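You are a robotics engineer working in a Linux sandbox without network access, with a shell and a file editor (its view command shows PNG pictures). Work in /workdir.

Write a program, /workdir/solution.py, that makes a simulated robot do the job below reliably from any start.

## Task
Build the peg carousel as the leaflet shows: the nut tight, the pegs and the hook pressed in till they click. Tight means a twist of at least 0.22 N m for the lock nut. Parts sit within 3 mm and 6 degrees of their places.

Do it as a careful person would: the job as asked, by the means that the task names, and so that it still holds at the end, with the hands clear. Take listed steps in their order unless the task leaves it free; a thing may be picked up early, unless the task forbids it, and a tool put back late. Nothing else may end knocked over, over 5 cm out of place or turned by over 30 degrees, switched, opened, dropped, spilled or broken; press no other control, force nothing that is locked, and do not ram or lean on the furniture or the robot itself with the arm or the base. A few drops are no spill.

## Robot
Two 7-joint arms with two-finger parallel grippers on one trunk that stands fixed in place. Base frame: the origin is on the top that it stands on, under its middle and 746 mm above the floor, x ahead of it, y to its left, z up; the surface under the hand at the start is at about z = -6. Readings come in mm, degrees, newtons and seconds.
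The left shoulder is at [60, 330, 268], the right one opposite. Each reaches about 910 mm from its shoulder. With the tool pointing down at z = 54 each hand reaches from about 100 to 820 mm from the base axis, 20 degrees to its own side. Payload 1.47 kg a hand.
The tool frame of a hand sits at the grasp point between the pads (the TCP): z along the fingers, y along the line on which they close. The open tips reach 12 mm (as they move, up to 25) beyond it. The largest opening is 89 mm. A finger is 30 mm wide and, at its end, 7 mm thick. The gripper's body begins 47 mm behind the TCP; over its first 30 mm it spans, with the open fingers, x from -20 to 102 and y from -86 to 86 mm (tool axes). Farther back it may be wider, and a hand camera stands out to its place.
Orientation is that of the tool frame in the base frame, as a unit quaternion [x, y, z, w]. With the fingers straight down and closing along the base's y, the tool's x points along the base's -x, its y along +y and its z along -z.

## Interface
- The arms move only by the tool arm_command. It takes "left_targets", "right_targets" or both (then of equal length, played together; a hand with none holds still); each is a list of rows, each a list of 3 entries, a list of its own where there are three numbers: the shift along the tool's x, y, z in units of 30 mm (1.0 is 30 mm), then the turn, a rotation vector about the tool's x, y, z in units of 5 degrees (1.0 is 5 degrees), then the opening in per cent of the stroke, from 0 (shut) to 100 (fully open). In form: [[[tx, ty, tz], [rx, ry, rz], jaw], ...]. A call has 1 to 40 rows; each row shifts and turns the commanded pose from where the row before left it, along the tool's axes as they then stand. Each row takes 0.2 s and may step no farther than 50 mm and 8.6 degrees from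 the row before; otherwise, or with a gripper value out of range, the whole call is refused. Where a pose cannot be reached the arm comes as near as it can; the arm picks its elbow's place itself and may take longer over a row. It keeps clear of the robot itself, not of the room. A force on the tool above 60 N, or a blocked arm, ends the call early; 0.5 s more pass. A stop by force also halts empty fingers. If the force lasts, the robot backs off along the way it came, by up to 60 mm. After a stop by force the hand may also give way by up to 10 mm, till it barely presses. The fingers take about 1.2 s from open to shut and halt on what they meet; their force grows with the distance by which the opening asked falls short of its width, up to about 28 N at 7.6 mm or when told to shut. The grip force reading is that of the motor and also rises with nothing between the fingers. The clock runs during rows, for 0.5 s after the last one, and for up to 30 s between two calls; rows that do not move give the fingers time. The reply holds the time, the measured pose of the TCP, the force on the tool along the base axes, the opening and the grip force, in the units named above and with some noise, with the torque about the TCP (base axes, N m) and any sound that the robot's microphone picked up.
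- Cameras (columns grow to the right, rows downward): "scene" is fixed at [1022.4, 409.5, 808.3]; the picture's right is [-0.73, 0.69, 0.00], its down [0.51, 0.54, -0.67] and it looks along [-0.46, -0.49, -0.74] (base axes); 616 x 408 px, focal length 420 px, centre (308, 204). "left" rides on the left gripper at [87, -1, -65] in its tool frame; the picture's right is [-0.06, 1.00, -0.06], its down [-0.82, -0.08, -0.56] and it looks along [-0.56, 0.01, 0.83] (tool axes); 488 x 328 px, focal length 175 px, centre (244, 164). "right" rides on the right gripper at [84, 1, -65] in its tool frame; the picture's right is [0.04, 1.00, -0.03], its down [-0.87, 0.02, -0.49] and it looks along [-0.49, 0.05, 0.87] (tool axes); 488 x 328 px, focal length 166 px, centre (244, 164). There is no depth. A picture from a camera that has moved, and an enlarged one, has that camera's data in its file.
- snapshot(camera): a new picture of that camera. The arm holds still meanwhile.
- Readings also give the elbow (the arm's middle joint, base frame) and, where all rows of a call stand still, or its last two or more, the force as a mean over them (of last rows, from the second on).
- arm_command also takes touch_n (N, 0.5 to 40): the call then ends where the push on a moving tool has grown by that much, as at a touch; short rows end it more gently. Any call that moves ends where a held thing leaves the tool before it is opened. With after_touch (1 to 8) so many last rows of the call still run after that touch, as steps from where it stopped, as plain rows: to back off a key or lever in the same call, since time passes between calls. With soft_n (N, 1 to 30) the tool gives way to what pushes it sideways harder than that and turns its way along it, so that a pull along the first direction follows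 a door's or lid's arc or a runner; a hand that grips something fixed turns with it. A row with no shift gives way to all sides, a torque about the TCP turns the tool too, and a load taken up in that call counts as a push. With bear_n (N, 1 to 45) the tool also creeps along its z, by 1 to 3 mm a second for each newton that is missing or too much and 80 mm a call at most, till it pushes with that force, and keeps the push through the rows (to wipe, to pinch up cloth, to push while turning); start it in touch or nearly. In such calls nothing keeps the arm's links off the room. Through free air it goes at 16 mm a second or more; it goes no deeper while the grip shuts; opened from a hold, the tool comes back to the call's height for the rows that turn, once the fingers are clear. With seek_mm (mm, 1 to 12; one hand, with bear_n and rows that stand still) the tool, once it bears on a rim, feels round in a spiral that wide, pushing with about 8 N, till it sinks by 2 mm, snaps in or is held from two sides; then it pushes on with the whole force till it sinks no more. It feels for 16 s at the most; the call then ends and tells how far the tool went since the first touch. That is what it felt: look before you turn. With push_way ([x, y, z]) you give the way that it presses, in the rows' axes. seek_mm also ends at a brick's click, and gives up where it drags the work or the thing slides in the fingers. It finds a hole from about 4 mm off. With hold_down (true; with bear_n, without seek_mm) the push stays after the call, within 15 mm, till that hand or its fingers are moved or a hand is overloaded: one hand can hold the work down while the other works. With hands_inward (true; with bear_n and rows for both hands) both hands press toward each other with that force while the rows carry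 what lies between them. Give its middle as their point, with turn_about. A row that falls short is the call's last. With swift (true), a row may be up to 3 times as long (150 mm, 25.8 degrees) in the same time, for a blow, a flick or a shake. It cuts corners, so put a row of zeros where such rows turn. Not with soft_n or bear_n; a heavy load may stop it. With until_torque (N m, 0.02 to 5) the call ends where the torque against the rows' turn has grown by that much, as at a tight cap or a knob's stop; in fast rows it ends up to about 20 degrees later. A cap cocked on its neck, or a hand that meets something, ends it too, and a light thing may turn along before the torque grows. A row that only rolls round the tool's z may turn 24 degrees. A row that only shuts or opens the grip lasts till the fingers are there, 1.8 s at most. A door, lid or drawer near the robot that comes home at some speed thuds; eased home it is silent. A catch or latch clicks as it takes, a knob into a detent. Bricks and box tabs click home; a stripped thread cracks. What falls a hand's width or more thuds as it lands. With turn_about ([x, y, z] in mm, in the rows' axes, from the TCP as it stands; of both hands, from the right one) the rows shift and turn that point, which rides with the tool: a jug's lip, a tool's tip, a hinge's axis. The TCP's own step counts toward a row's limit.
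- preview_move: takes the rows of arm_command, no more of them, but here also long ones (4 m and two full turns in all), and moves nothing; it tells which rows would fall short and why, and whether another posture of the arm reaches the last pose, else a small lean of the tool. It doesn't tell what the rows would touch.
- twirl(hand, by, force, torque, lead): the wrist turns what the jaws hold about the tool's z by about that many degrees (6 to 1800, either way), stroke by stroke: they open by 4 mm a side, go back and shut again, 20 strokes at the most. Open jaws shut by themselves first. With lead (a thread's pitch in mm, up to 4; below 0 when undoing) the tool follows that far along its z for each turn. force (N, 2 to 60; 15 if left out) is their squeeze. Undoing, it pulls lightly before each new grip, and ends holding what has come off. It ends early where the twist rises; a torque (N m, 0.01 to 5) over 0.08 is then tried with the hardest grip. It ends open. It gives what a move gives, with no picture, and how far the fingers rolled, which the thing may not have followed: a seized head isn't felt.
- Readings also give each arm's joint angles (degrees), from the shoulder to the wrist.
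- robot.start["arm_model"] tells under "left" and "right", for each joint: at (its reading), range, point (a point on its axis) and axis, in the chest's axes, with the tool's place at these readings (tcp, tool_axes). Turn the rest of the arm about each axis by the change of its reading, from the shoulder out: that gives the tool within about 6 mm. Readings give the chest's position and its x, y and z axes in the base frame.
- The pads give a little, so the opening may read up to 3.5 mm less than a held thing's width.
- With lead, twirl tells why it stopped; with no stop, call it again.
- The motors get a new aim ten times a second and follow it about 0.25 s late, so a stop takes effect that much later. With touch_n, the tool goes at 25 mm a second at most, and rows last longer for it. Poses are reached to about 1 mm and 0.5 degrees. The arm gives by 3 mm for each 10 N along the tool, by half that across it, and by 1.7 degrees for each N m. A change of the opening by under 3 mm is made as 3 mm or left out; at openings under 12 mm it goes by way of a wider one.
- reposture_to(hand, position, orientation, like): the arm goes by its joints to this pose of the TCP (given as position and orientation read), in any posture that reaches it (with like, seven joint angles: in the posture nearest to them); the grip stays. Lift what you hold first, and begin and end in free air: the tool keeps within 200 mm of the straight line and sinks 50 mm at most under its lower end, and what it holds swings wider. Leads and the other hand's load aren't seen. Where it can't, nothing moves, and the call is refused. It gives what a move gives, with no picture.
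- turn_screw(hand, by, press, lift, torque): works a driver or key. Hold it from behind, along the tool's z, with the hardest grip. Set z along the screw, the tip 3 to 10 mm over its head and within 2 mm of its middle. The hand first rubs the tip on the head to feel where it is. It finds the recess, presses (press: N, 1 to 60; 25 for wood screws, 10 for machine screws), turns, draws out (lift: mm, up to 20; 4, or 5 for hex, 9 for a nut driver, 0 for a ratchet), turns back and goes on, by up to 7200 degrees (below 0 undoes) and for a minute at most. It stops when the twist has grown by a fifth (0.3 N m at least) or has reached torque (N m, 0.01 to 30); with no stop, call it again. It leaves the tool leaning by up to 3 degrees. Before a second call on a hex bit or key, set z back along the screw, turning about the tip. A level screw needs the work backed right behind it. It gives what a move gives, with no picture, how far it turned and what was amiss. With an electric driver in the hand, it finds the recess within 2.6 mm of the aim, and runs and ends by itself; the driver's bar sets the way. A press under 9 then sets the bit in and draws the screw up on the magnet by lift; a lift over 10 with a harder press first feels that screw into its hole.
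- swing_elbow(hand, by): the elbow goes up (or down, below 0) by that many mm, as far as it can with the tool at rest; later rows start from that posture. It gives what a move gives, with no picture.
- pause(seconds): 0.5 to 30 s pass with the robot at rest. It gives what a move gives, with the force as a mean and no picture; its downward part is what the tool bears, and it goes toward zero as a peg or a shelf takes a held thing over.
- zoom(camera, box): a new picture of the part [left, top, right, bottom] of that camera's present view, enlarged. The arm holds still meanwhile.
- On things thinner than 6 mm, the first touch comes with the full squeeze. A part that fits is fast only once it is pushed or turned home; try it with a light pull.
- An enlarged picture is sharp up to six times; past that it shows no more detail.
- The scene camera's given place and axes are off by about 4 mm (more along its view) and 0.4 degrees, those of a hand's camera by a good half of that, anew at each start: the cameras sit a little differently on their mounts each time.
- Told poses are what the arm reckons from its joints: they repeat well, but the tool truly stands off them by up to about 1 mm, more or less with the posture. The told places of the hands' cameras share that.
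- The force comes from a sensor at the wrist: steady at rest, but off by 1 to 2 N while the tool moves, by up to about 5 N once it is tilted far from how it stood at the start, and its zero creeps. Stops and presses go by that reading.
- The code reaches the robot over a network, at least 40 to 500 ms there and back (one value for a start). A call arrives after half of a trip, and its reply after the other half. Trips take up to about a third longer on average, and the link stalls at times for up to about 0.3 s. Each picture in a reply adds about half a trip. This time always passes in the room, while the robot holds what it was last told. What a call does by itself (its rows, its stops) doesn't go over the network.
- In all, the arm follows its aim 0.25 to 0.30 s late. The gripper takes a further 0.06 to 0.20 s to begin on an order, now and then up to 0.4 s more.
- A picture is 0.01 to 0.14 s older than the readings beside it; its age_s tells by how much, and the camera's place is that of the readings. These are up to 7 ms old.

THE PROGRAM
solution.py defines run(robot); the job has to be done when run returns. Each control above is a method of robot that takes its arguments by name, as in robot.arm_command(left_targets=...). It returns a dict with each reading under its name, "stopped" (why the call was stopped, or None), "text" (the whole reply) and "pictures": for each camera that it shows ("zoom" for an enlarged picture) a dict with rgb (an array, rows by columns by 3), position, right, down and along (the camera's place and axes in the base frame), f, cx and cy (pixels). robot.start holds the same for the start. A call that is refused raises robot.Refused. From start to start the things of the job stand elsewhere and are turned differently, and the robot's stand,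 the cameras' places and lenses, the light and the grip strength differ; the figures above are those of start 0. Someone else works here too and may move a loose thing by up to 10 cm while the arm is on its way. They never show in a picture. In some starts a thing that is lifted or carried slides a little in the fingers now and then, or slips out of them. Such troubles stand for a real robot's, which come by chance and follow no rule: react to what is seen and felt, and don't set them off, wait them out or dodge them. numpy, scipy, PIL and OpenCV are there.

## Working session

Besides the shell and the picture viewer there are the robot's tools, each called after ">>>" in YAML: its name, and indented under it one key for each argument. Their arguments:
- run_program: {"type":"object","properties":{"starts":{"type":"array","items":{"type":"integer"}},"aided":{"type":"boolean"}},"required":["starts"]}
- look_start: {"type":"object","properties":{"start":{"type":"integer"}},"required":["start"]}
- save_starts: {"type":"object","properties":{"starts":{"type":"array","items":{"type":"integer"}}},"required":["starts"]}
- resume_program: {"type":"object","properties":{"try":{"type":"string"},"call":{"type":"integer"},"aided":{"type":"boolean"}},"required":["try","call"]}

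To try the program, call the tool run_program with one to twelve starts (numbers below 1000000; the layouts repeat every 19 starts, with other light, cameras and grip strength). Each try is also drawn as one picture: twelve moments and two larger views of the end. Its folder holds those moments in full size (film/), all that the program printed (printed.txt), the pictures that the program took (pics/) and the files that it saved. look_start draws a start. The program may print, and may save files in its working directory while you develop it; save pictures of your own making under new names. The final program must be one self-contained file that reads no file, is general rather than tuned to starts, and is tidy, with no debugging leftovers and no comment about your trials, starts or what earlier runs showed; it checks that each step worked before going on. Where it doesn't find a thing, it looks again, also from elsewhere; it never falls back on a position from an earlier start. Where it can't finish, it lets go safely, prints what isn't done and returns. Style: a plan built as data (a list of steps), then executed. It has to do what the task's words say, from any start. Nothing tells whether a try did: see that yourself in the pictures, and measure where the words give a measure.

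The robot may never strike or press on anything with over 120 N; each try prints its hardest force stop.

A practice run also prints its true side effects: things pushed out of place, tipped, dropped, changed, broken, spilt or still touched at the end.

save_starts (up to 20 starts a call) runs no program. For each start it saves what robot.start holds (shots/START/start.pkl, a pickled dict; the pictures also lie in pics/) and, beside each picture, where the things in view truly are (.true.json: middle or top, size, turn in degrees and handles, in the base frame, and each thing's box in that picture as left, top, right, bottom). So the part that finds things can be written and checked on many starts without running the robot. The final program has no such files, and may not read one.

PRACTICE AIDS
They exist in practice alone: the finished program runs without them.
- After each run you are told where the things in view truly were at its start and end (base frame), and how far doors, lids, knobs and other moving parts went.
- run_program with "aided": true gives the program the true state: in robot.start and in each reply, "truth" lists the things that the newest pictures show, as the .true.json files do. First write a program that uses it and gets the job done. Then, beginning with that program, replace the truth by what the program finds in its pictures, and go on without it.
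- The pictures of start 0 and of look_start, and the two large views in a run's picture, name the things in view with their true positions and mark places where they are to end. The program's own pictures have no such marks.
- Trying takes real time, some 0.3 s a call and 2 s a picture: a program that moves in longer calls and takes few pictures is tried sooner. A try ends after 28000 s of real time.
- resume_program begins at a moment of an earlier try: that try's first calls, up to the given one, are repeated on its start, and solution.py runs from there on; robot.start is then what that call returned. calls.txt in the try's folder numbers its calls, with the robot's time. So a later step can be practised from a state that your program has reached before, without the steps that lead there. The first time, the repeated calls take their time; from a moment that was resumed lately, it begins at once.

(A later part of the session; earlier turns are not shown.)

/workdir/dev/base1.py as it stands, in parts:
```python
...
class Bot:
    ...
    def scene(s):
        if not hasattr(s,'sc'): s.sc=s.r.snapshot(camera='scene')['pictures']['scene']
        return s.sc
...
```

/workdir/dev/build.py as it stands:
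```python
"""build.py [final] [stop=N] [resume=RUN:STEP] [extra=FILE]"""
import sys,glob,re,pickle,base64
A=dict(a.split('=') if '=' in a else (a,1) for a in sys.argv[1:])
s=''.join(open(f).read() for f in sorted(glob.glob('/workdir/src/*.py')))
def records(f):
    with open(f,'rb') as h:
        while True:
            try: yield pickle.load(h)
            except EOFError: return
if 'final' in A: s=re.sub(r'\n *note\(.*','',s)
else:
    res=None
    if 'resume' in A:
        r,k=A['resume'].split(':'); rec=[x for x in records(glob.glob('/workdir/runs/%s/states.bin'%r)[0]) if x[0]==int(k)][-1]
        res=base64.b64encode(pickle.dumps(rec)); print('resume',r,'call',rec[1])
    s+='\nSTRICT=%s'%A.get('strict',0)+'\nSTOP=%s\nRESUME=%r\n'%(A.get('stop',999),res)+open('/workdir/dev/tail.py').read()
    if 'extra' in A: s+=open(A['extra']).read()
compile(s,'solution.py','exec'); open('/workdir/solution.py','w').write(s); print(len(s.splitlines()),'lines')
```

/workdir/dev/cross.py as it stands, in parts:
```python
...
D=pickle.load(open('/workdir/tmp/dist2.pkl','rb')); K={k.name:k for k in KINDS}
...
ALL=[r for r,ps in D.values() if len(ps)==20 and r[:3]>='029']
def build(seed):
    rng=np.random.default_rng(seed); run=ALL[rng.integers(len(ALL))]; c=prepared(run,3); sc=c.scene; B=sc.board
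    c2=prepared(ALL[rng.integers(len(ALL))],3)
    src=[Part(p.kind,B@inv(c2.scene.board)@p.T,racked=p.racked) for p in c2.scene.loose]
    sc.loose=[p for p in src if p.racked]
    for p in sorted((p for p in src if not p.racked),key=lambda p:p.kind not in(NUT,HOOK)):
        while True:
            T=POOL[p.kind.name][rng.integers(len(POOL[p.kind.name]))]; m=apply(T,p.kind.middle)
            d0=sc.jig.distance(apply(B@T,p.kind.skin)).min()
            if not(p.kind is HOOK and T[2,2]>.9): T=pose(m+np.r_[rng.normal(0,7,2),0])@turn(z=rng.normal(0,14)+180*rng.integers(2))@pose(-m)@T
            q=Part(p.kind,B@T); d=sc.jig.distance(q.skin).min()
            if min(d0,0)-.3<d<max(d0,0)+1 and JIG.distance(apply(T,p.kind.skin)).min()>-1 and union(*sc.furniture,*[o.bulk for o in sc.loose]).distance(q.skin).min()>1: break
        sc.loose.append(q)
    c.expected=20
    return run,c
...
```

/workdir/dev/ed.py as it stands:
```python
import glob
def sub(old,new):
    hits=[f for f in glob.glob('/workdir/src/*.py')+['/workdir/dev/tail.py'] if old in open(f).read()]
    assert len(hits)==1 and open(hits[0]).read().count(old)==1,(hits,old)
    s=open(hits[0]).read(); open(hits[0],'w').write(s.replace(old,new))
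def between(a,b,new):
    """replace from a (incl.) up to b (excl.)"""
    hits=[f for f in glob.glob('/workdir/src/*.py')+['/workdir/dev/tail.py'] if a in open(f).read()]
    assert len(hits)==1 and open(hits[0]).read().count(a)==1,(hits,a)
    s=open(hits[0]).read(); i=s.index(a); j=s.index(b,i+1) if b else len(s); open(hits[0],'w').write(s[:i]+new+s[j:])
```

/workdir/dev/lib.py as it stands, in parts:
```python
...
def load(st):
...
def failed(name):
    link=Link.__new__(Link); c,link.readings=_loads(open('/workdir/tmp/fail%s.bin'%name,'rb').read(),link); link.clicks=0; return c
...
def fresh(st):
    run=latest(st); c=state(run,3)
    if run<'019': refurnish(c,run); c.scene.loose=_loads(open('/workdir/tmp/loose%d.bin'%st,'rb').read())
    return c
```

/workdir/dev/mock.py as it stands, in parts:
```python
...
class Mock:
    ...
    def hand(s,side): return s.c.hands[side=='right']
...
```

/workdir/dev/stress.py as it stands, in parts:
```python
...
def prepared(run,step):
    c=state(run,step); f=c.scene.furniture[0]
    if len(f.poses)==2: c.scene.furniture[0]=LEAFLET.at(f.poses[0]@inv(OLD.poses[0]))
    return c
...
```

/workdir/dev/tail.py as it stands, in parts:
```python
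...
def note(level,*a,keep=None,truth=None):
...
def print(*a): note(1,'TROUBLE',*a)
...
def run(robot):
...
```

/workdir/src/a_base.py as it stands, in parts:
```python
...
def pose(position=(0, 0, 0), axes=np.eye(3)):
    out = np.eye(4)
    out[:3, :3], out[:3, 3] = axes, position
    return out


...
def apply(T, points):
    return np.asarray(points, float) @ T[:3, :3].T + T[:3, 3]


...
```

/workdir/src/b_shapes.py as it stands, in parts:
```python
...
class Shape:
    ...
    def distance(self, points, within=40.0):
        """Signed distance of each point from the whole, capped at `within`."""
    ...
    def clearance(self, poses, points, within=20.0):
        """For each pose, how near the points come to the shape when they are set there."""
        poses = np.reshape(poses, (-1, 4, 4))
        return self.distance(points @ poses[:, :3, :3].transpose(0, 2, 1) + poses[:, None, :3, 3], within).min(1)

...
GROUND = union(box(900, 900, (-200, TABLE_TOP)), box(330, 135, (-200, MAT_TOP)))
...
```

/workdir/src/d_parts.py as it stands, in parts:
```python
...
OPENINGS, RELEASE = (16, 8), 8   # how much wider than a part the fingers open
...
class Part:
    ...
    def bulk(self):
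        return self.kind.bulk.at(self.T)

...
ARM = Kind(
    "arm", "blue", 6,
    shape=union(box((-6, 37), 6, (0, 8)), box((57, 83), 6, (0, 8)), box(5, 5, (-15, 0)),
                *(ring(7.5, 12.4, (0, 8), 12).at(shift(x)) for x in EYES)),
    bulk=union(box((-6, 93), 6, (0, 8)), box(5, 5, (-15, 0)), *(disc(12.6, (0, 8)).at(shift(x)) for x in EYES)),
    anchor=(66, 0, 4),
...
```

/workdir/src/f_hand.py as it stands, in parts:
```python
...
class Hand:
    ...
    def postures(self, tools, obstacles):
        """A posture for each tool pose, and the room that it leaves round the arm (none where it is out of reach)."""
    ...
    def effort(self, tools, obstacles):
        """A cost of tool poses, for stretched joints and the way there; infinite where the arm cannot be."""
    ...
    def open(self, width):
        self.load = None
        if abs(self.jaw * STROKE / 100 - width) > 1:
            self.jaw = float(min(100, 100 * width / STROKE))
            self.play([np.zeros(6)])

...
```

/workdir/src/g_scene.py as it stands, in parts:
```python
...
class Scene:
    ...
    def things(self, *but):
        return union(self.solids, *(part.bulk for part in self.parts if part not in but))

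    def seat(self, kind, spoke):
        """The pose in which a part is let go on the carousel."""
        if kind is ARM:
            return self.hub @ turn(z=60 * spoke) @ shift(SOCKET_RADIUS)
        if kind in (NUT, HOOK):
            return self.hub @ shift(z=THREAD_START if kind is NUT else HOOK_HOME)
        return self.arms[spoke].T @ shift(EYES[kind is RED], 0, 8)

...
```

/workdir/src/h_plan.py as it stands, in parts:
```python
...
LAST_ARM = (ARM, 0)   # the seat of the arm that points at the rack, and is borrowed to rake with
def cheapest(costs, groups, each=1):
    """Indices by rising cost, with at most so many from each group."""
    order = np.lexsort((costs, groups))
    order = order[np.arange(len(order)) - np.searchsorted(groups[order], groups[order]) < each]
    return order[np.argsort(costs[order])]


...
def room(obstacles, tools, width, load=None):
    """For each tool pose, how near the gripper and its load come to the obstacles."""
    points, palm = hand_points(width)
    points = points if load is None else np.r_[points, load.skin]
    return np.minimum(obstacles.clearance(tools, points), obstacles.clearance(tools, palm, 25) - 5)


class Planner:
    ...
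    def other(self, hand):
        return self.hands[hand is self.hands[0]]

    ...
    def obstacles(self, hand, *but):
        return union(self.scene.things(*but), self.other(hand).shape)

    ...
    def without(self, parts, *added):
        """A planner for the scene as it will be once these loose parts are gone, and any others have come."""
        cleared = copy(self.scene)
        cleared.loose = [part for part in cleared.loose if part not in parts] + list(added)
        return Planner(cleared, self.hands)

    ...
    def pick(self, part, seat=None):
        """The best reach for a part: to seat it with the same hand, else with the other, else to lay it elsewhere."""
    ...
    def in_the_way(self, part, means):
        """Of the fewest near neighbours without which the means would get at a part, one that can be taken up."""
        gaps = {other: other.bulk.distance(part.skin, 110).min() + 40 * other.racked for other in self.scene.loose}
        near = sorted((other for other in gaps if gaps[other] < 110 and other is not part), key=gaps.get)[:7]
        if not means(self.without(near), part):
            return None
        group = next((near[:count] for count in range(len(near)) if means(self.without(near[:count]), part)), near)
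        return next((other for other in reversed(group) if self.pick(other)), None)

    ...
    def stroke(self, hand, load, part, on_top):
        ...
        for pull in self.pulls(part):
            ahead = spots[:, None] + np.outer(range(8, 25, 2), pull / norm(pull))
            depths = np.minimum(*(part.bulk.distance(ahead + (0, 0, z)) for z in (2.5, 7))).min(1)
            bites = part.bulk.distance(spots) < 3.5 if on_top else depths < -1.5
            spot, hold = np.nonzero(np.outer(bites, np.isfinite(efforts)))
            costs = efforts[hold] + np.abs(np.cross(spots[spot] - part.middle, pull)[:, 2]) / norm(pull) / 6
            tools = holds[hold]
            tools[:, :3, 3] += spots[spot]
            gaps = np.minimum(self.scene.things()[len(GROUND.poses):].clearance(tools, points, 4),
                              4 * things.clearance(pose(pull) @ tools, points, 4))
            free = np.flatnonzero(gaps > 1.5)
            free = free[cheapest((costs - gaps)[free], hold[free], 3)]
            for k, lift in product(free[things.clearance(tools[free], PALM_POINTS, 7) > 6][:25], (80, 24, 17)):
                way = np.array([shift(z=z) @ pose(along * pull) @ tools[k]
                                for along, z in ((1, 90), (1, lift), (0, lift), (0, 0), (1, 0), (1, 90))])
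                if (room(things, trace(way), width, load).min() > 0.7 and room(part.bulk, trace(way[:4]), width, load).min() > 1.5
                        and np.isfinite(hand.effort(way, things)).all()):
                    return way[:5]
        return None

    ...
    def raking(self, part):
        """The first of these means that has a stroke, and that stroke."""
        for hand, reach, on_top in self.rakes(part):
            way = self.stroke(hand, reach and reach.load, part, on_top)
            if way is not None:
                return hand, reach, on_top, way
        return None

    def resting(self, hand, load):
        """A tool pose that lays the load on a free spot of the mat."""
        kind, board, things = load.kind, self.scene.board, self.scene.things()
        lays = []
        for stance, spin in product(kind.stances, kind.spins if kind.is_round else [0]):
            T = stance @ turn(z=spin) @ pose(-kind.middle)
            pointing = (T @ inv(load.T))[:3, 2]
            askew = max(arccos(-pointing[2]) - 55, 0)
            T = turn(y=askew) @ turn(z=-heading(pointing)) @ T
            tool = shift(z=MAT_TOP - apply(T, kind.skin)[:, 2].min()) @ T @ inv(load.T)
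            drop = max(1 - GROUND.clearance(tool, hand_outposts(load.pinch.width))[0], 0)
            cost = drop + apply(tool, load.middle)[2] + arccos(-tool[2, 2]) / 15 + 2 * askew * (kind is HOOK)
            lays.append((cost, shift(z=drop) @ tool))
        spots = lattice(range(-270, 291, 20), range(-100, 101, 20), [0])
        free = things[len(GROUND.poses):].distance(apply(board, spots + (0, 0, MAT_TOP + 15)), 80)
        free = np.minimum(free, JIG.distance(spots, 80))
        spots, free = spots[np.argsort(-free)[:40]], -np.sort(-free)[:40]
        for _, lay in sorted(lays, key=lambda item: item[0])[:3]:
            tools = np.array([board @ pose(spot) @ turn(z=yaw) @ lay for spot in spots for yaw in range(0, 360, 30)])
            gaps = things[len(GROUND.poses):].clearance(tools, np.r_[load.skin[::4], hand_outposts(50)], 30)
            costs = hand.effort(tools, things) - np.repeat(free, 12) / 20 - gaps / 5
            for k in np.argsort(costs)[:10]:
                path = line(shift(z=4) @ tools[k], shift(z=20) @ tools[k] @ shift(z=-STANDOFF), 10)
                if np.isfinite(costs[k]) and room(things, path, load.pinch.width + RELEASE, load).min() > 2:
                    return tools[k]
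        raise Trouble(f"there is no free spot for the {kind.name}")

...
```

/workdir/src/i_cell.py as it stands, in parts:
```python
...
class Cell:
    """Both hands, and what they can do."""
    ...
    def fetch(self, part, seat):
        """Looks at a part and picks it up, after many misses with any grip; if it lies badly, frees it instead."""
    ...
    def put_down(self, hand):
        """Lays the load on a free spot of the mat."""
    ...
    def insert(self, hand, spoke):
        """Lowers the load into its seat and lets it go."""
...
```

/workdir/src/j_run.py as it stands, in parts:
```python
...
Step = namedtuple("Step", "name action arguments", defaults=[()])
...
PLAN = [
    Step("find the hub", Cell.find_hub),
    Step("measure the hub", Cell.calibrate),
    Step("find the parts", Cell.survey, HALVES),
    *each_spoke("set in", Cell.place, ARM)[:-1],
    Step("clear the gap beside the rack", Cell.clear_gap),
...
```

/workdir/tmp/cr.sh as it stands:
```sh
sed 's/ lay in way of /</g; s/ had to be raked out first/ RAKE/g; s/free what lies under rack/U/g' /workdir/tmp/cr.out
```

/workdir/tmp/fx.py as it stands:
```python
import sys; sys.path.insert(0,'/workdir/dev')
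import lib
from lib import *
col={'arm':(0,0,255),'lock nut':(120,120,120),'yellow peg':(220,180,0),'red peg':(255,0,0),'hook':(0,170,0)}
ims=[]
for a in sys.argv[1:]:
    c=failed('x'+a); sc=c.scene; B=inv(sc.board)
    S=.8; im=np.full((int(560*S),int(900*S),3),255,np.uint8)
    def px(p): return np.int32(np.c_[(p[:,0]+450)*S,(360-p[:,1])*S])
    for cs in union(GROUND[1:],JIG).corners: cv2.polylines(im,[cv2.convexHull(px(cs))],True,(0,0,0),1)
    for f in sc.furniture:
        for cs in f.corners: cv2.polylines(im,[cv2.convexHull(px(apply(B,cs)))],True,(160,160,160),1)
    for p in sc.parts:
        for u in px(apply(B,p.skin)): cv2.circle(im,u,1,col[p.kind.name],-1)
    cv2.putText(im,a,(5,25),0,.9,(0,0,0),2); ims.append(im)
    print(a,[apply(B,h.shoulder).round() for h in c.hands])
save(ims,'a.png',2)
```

View /workdir/tmp/a.png

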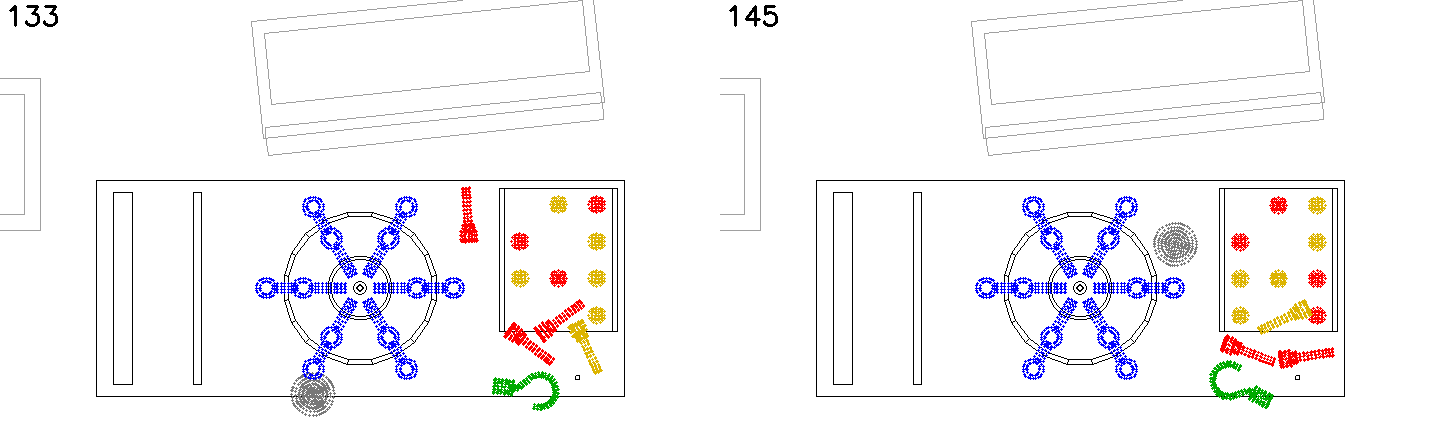

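```bash
cd /workdir && export OMP_NUM_THREADS=1 OPENBLAS_NUM_THREADS=1; cat > tmp/e2.py <<'E'
import sys; sys.path.insert(0,'/workdir/dev')
import lib,mock,textwrap
from mock import *
c=failed('x145'); Mock(c); sc=c.scene; B=inv(sc.board)
p=min(sc.loose,key=lambda q:norm(apply(B,q.middle)-(258,-38,-50))+99*q.racked)
print(apply(B,p.middle))
gaps = {o: o.bulk.distance(p.skin, 110).min() + 40 * o.racked for o in sc.loose}
near = sorted((o for o in gaps if gaps[o] < 110 and o is not p), key=gaps.get)
print([(o.kind.name[0],apply(B,o.middle)[:2].round().tolist(),round(gaps[o]),bool(c.planner.pick(o))) for o in near])
for n in (7,3,2,1):
    t0=time.time(); pl=c.planner.without(near[:n]); r=pl.raking(p); print(n,r and (r[2],(B@r[3])[2:,:3,3].round().tolist()),round(time.time()-t0))
import cProfile,pstats
cProfile.run('c.planner.raking(p)','/tmp/p'); pstats.Stats('/tmp/p').sort_stats('cumtime').print_stats(14)
E
timeout 560 python tmp/e2.py | cut -c1-330 | grep -v '^$'
```

```text
[254.76 -38.7  -50.91]
[('r', [211.0, -81.0], 22, False), ('r', [283.0, -85.0], 30, True), ('r', [296.0, -35.0], 41, True), ('h', [201.0, -123.0], 48, True), ('y', [200.0, -35.0], 61, True), ('r', [296.0, 11.0], 65, True), ('y', [248.0, 11.0], 72, True), ('y', [200.0, 11.0], 98, True), ('y', [296.0, 57.0], 108, True)]
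7 (False, [[174.0, -92.0, 5.0], [174.0, -92.0, -19.0], [146.0, -140.0, -19.0]]) 6
3 (False, [[174.0, -92.0, 5.0], [174.0, -92.0, -19.0], [146.0, -140.0, -19.0]]) 9
2 (False, [[174.0, -92.0, 5.0], [174.0, -92.0, -19.0], [146.0, -140.0, -19.0]]) 10
1 (False, [[174.0, -92.0, 5.0], [174.0, -92.0, -19.0], [146.0, -140.0, -19.0]]) 11
Mon Jan  4 21:21:01 2027    /tmp/p
         2818380 function calls in 71.069 seconds
   Ordered by: cumulative time
   List reduced from 238 to 14 due to restriction <14>
   ncalls  tottime  percall  cumtime  percall filename:lineno(function)
        1    0.000    0.000   71.069   71.069 {built-in method builtins.exec}
        1    0.000    0.000   71.069   71.069 <string>:1(<module>)
        1    0.000    0.000   71.069   71.069 /workdir/src/h_plan.py:335(raking)
       11    0.072    0.007   70.475    6.407 /workdir/src/h_plan.py:289(stroke)
     3947    0.775    0.000   68.214    0.017 /workdir/src/b_shapes.py:35(distance)
     1568    0.613    0.000   66.927    0.043 /workdir/src/b_shapes.py:45(clearance)
    52581   43.856    0.001   61.675    0.001 /workdir/src/b_shapes.py:24(distances)
    52581   17.564    0.000   17.779    0.000 /workdir/src/b_shapes.py:21(local)
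      570    0.005    0.000    7.261    0.013 /workdir/src/h_plan.py:27(room)
   241993    4.945    0.000    4.945    0.000 {method 'reduce' of 'numpy.ufunc' objects}
   110108    0.074    0.000    2.737    0.000 {method 'min' of 'numpy.ndarray' objects}
    56373    0.038    0.000    2.159    0.000 {method 'max' of 'numpy.ndarray' objects}
```

```bash
cd /workdir && export OMP_NUM_THREADS=1 OPENBLAS_NUM_THREADS=1; python - <<'E'
import sys; sys.path.insert(0,'dev')
from ed import *
between('''            gaps = np.minimum(self.scene.things()[len(GROUND.poses):].clearance(tools, points, 4),''','''            for k, lift in product(''','''            for some in (points[::12], points[::4], points):
                gaps = np.minimum(self.scene.things()[len(GROUND.poses):].clearance(tools, some, 4),
                                  4 * things.clearance(pose(pull) @ tools, some, 4))
                tools, hold, costs, gaps = [column[gaps > 1.5] for column in (tools, hold, costs, gaps)]
            free = cheapest(costs - gaps, hold, 3)
''')
sub('''        return next((other for other in reversed(group) if self.pick(other)), None)''',
'''        beyond = [other for other in near[len(group):] if not other.racked]
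        return next((other for other in group[::-1] + beyond if group and self.pick(other)), None)''')
sub('''"""Of the fewest near neighbours without which the means would get at a part, one that can be taken up."""''',
'''"""A neighbour to lay aside: one of the fewest without which the means get at a part, else one beyond them."""''')
E
timeout 300 python tmp/e2.py | cut -c1-130 | grep -v '^$' | sed -n 3,8p
NOTOP=1 nohup timeout 3000 python dev/cross.py '[145]+list(range(147,200))' > tmp/cr.out 2>&1 &
sleep 400
```

```text
7 (False, [[174.0, -92.0, 5.0], [174.0, -92.0, -19.0], [146.0, -140.0, -19.0]]) 2
3 (False, [[174.0, -92.0, 5.0], [174.0, -92.0, -19.0], [146.0, -140.0, -19.0]]) 1
2 (False, [[174.0, -92.0, 5.0], [174.0, -92.0, -19.0], [146.0, -140.0, -19.0]]) 1
1 (False, [[174.0, -92.0, 5.0], [174.0, -92.0, -19.0], [146.0, -140.0, -19.0]]) 1
Mon Jan  4 21:21:48 2027    /tmp/p
         2323568 function calls in 19.584 seconds
```

```bash
sleep 575
```

```text
(no output)
```

```bash
sleep 575
```

```text
(no output)
```

```bash
sleep 575
```

```text
(no output)
```

```bash
sleep 575; sh /workdir/tmp/cr.sh
```

```text
145 141 88s U: a red<yellow | U: yellow RAKE | yellow 6: a red<yellow
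147 133 54s red 6: a hook<red
148 134 65s yellow 1: right arm has no free way | red 6: a hook<red
149 137 70s U: yellow RAKE | yellow 5: a hook<yellow
150 141 43s 
151 107 33s 
152 106 87s U: red RAKE | yellow 6: a red<yellow | red 6: a hook<red
153 107 55s red 6: a hook<red
154 136 36s 
155 134 43s U: yellow RAKE
156 151 82s U: yellow RAKE | yellow 4: a hook<yellow
157 133 77s U: a yellow<yellow | U: yellow RAKE
158 139 38s 
159 131 37s GAP
160 133 30s 
161 151 42s red 1: left arm has no free way
162 141 34s 
163 139 80s U: red RAKE
164 105 27s 
165 105 32s 
166 151 42s 
167 107 55s 
168 139 69s yellow 6: a red<yellow
169 131 49s 
170 129 37s 
171 129 102s GAP | clear gap beside rack: a red<yellow | U: yellow RAKE | U: red RAKE | yellow 6: a hook<yellow | yellow 6: a red<yellow
172 137 60s red 3: left arm has no free way
173 129 38s 
174 137 60s arm 4: right arm has no free way | GAP
175 107 67s U: yellow RAKE | yellow 6: a hook<yellow
176 135 228s U: a hook<yellow | U: a yellow<yellow | U: a red<yellow | U: a lock nut<yellow | U: yellow RAKE
177 106 62s U: a hook<red | U: red RAKE
178 105 44s GAP
179 151 50s U: yellow RAKE
180 136 37s 
181 107 36s 
182 129 41s U: fingers cannot get at red | FAIL@10 []
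183 151 45s yellow 6: a hook<yellow
184 137 45s U: yellow RAKE
185 136 62s yellow 6: a red<yellow | red 3: red has slid too far to be passed on
186 133 36s GAP
187 105 99s U: yellow RAKE | U: a yellow<yellow | U: a hook<yellow | yellow 5: a red<yellow
188 139 64s red 1: left arm has no free way
189 139 62s red 6: a hook<red
190 136 50s 
191 134 53s U: red RAKE
192 129 51s U: red RAKE
```

```bash
cd /workdir && export OMP_NUM_THREADS=1 OPENBLAS_NUM_THREADS=1; pkill -f dev/cross.py; rm -rf tmp/src_035; cp -r src tmp/src_035; python tmp/fx.py 182; cat > tmp/e3.py <<'E'
import sys; sys.path.insert(0,'/workdir/dev')
import lib,traceback
from lib import *
_t=Cell.travel
def travel(self,hand,goal):
    try: _t(self,hand,goal)
    except Trouble:
        s=self.planner; ob=s.obstacles(hand); B=inv(self.scene.board)
        print('NOROUTE',[f.name for f in traceback.extract_stack()[-4:-1]],hand.side,apply(B,goal[:3,3]).round(),'room',room(ob,goal,hand.width,hand.load),room(s.other(hand).shape,goal,hand.width),hand.postures(goal,ob)[1],hand.postures(goal,self.scene.things())[1],'other',apply(B,s.other(hand).pose[:3,3]).round(),hand.width); raise
Cell.travel=travel
import runpy; runpy.run_path('/workdir/dev/cross.py',run_name='__main__')
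E
NOTOP=1 timeout 560 python tmp/e3.py '[148,161,172,174,188]'
```

```text
182 [array([367., 353., 200.]), array([-270.,  524.,  200.])]
NOROUTE ['attempt', 'place', 'hand_over'] right [-257. -130.   47.] room [20.] [20.] [12.] [12.] other [-160.  -90.   20.] 36
148 134 66s yellow 1: right arm has no free way | red 6: a hook lay in way of red
NOROUTE ['attempt', 'recover', 'put_down'] left [-153.  102.   44.] room [20.] [20.] [-inf] [-inf] other [-304.  -54.  262.] 20
161 151 45s red 1: left arm has no free way
NOROUTE ['attempt', 'place', 'hand_over'] left [-145.   92.  149.] room [-6.84] [-6.84] [-8.88] [12.] other [-160.    0.   70.] 36
172 137 51s red 3: left arm has no free way
NOROUTE ['attempt', 'recover', 'put_down'] right [-158.  -94.   40.] room [20.] [20.] [-2.93] [-2.93] other [ 259. -154.  265.] 12
174 137 51s arm 4: right arm has no free way | GAP
NOROUTE ['attempt', 'recover', 'put_down'] left [-161.  100.   45.] room [20.] [20.] [-inf] [-inf] other [-274. -137.  257.] 20
188 139 61s red 1: left arm has no free way
```

View /workdir/tmp/a.png

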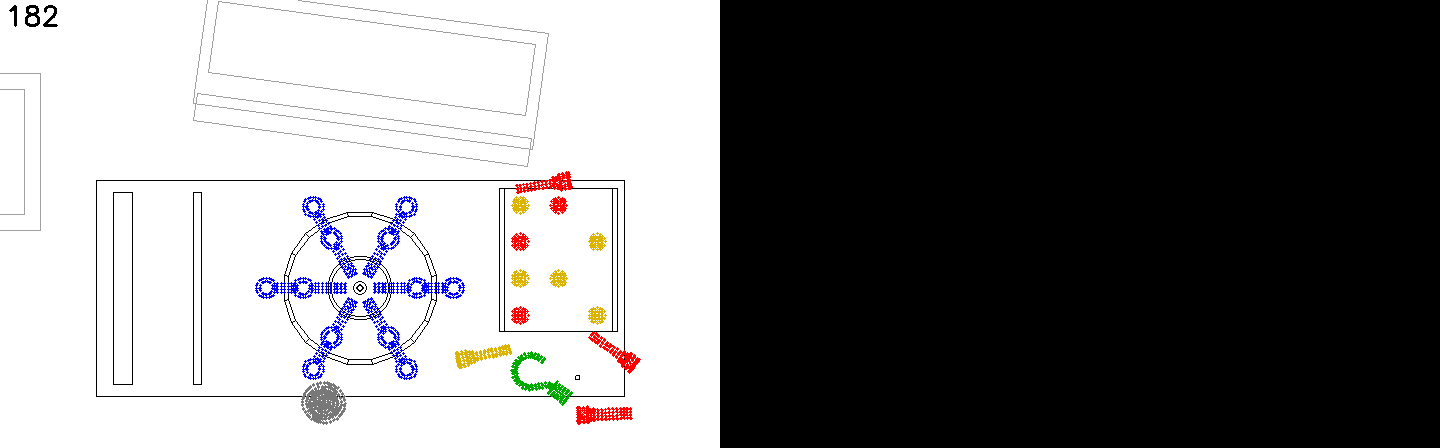

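```bash
cd /workdir && export OMP_NUM_THREADS=1 OPENBLAS_NUM_THREADS=1; python - <<'E'
import sys; sys.path.insert(0,'dev')
from ed import *
sub('''                if np.isfinite(costs[k]) and room(things, path, load.pinch.width + RELEASE, load).min() > 2:
''','''                if (room(things, path, load.pinch.width + RELEASE, load).min() > 2
                        and np.isfinite(costs[k] + hand.effort(path, things)).all()):
''')
s=open('dev/cross.py').read()
s=s.replace("def build(seed):\n","def build(seed):\n    if seed>=1000: run=D[seed-1000][0]; c=prepared(run,3) if run[:3]>='027' else fresh(seed-1000); c.expected=len(c.scene.loose); return run,c\n")
open('dev/cross.py','w').write(s)
E
nohup python dev/cross.py 'range(1000,1019)' > tmp/cr.out 2>&1 &
sleep 570
```

```text
(no output)
```

```bash
cd /workdir; for i in $(seq 57); do pgrep -f dev/cross.py >/dev/null || break; sleep 10; done; sh /workdir/tmp/cr.sh
```

```text
1000 133 42s 
1001 134 67s yellow 6: a red<yellow
1002 135 46s red 6: a hook<red
1003 136 50s red 6: a hook<red
1004 137 51s 
1005 138 75s yellow 6: a red<yellow | set hook on: no hook is to be seen | FAIL@37 []
1006 139 150s U: a yellow<red | U: red RAKE
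1007 102 36s set hook on: no hook is to be seen | FAIL@37 []
1008 141 45s 
1009 47 54s 
1010 105 56s yellow 6: a hook<yellow
1011 106 58s U: yellow RAKE
1012 107 65s yellow 5: a hook<yellow
1013 51 47s 
1014 71 65s 
1015 129 41s 
1016 130 37s set hook on: no hook is to be seen | FAIL@37 []
1017 131 87s U: yellow RAKE | yellow 6: a hook<yellow
1018 151 62s red 2: right arm has no free way
```

```bash
cd /workdir && cat > dev/x_gap.py <<'E'

def _gap(self):
    scene = self.scene; arm = Part(ARM, scene.seat(*LAST_ARM))
    for part in list(scene.loose):
        if part.kind is not ARM and not part.racked and arm.bulk.distance(part.skin, 80).min() < 60:
            note(0, 'GAP', part.kind.name, apply(inv(scene.board), part.middle)); self.put_down(self.fetch(part, None))
            note(0, 'to', apply(inv(scene.board), scene.loose[-1].middle))
PLAN[8] = Step('gap', _gap)
E
python dev/build.py final && python tmp/lint.py; python dev/build.py extra=dev/x_gap.py
```

```text
2222 lines
2327 lines
```

>>> run_program:
  starts: [151,139,131,106,138,136,134,135,129,71]
  aided: true

```text
start 151: the simulator could not run this start; take another

start 139: the simulator could not run this start; take another

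start 131: the simulator could not run this start; take another

start 106: the simulator could not run this start; take another

start 138: the simulator could not run this start; take another

start 136: the simulator could not run this start; take another

start 134: the simulator could not run this start; take another

start 135: the simulator could not run this start; take another

start 129: the simulator could not run this start; take another

start 71: the simulator could not run this start; take another
```

```bash
cd /workdir; ls -la runs | tail -14; ls -la runs/035_* 2>/dev/null | head -30; df -h /workdir /tmp | cat; du -sh runs; free -m; pgrep -af python | head
```

```text
drwxr-xr-x   4 agent agent 4096 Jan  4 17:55 033_start150
drwxr-xr-x   4 agent agent 4096 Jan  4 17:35 033_start151
drwxr-xr-x   4 agent agent 4096 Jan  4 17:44 033_start152
drwxr-xr-x   4 agent agent 4096 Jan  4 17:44 033_start153
drwxr-xr-x   4 agent agent 4096 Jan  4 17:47 033_start154
drwxr-xr-x   4 agent agent 4096 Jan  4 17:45 033_start155
drwxr-xr-x   4 agent agent 4096 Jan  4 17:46 033_start156
drwxr-xr-x   4 agent agent 4096 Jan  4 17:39 033_start157
drwxr-xr-x   4 agent agent 4096 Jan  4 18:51 034_start130
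drwxr-xr-x   4 agent agent 4096 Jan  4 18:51 034_start133
drwxr-xr-x   4 agent agent 4096 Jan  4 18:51 034_start135
drwxr-xr-x   4 agent agent 4096 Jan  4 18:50 034_start136
drwxr-xr-x   4 agent agent 4096 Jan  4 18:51 034_start138
drwxr-xr-x   4 agent agent 4096 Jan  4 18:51 034_start151
Filesystem      Size  Used Avail Use% Mounted on
/dev/vda        252G   21G   61G  26% /
/dev/vda        252G   21G   61G  26% /
19G	runs
               total        used        free      shared  buff/cache   available
Mem:            3984         345        3567          13         353        3639
Swap:              0           0           0
```

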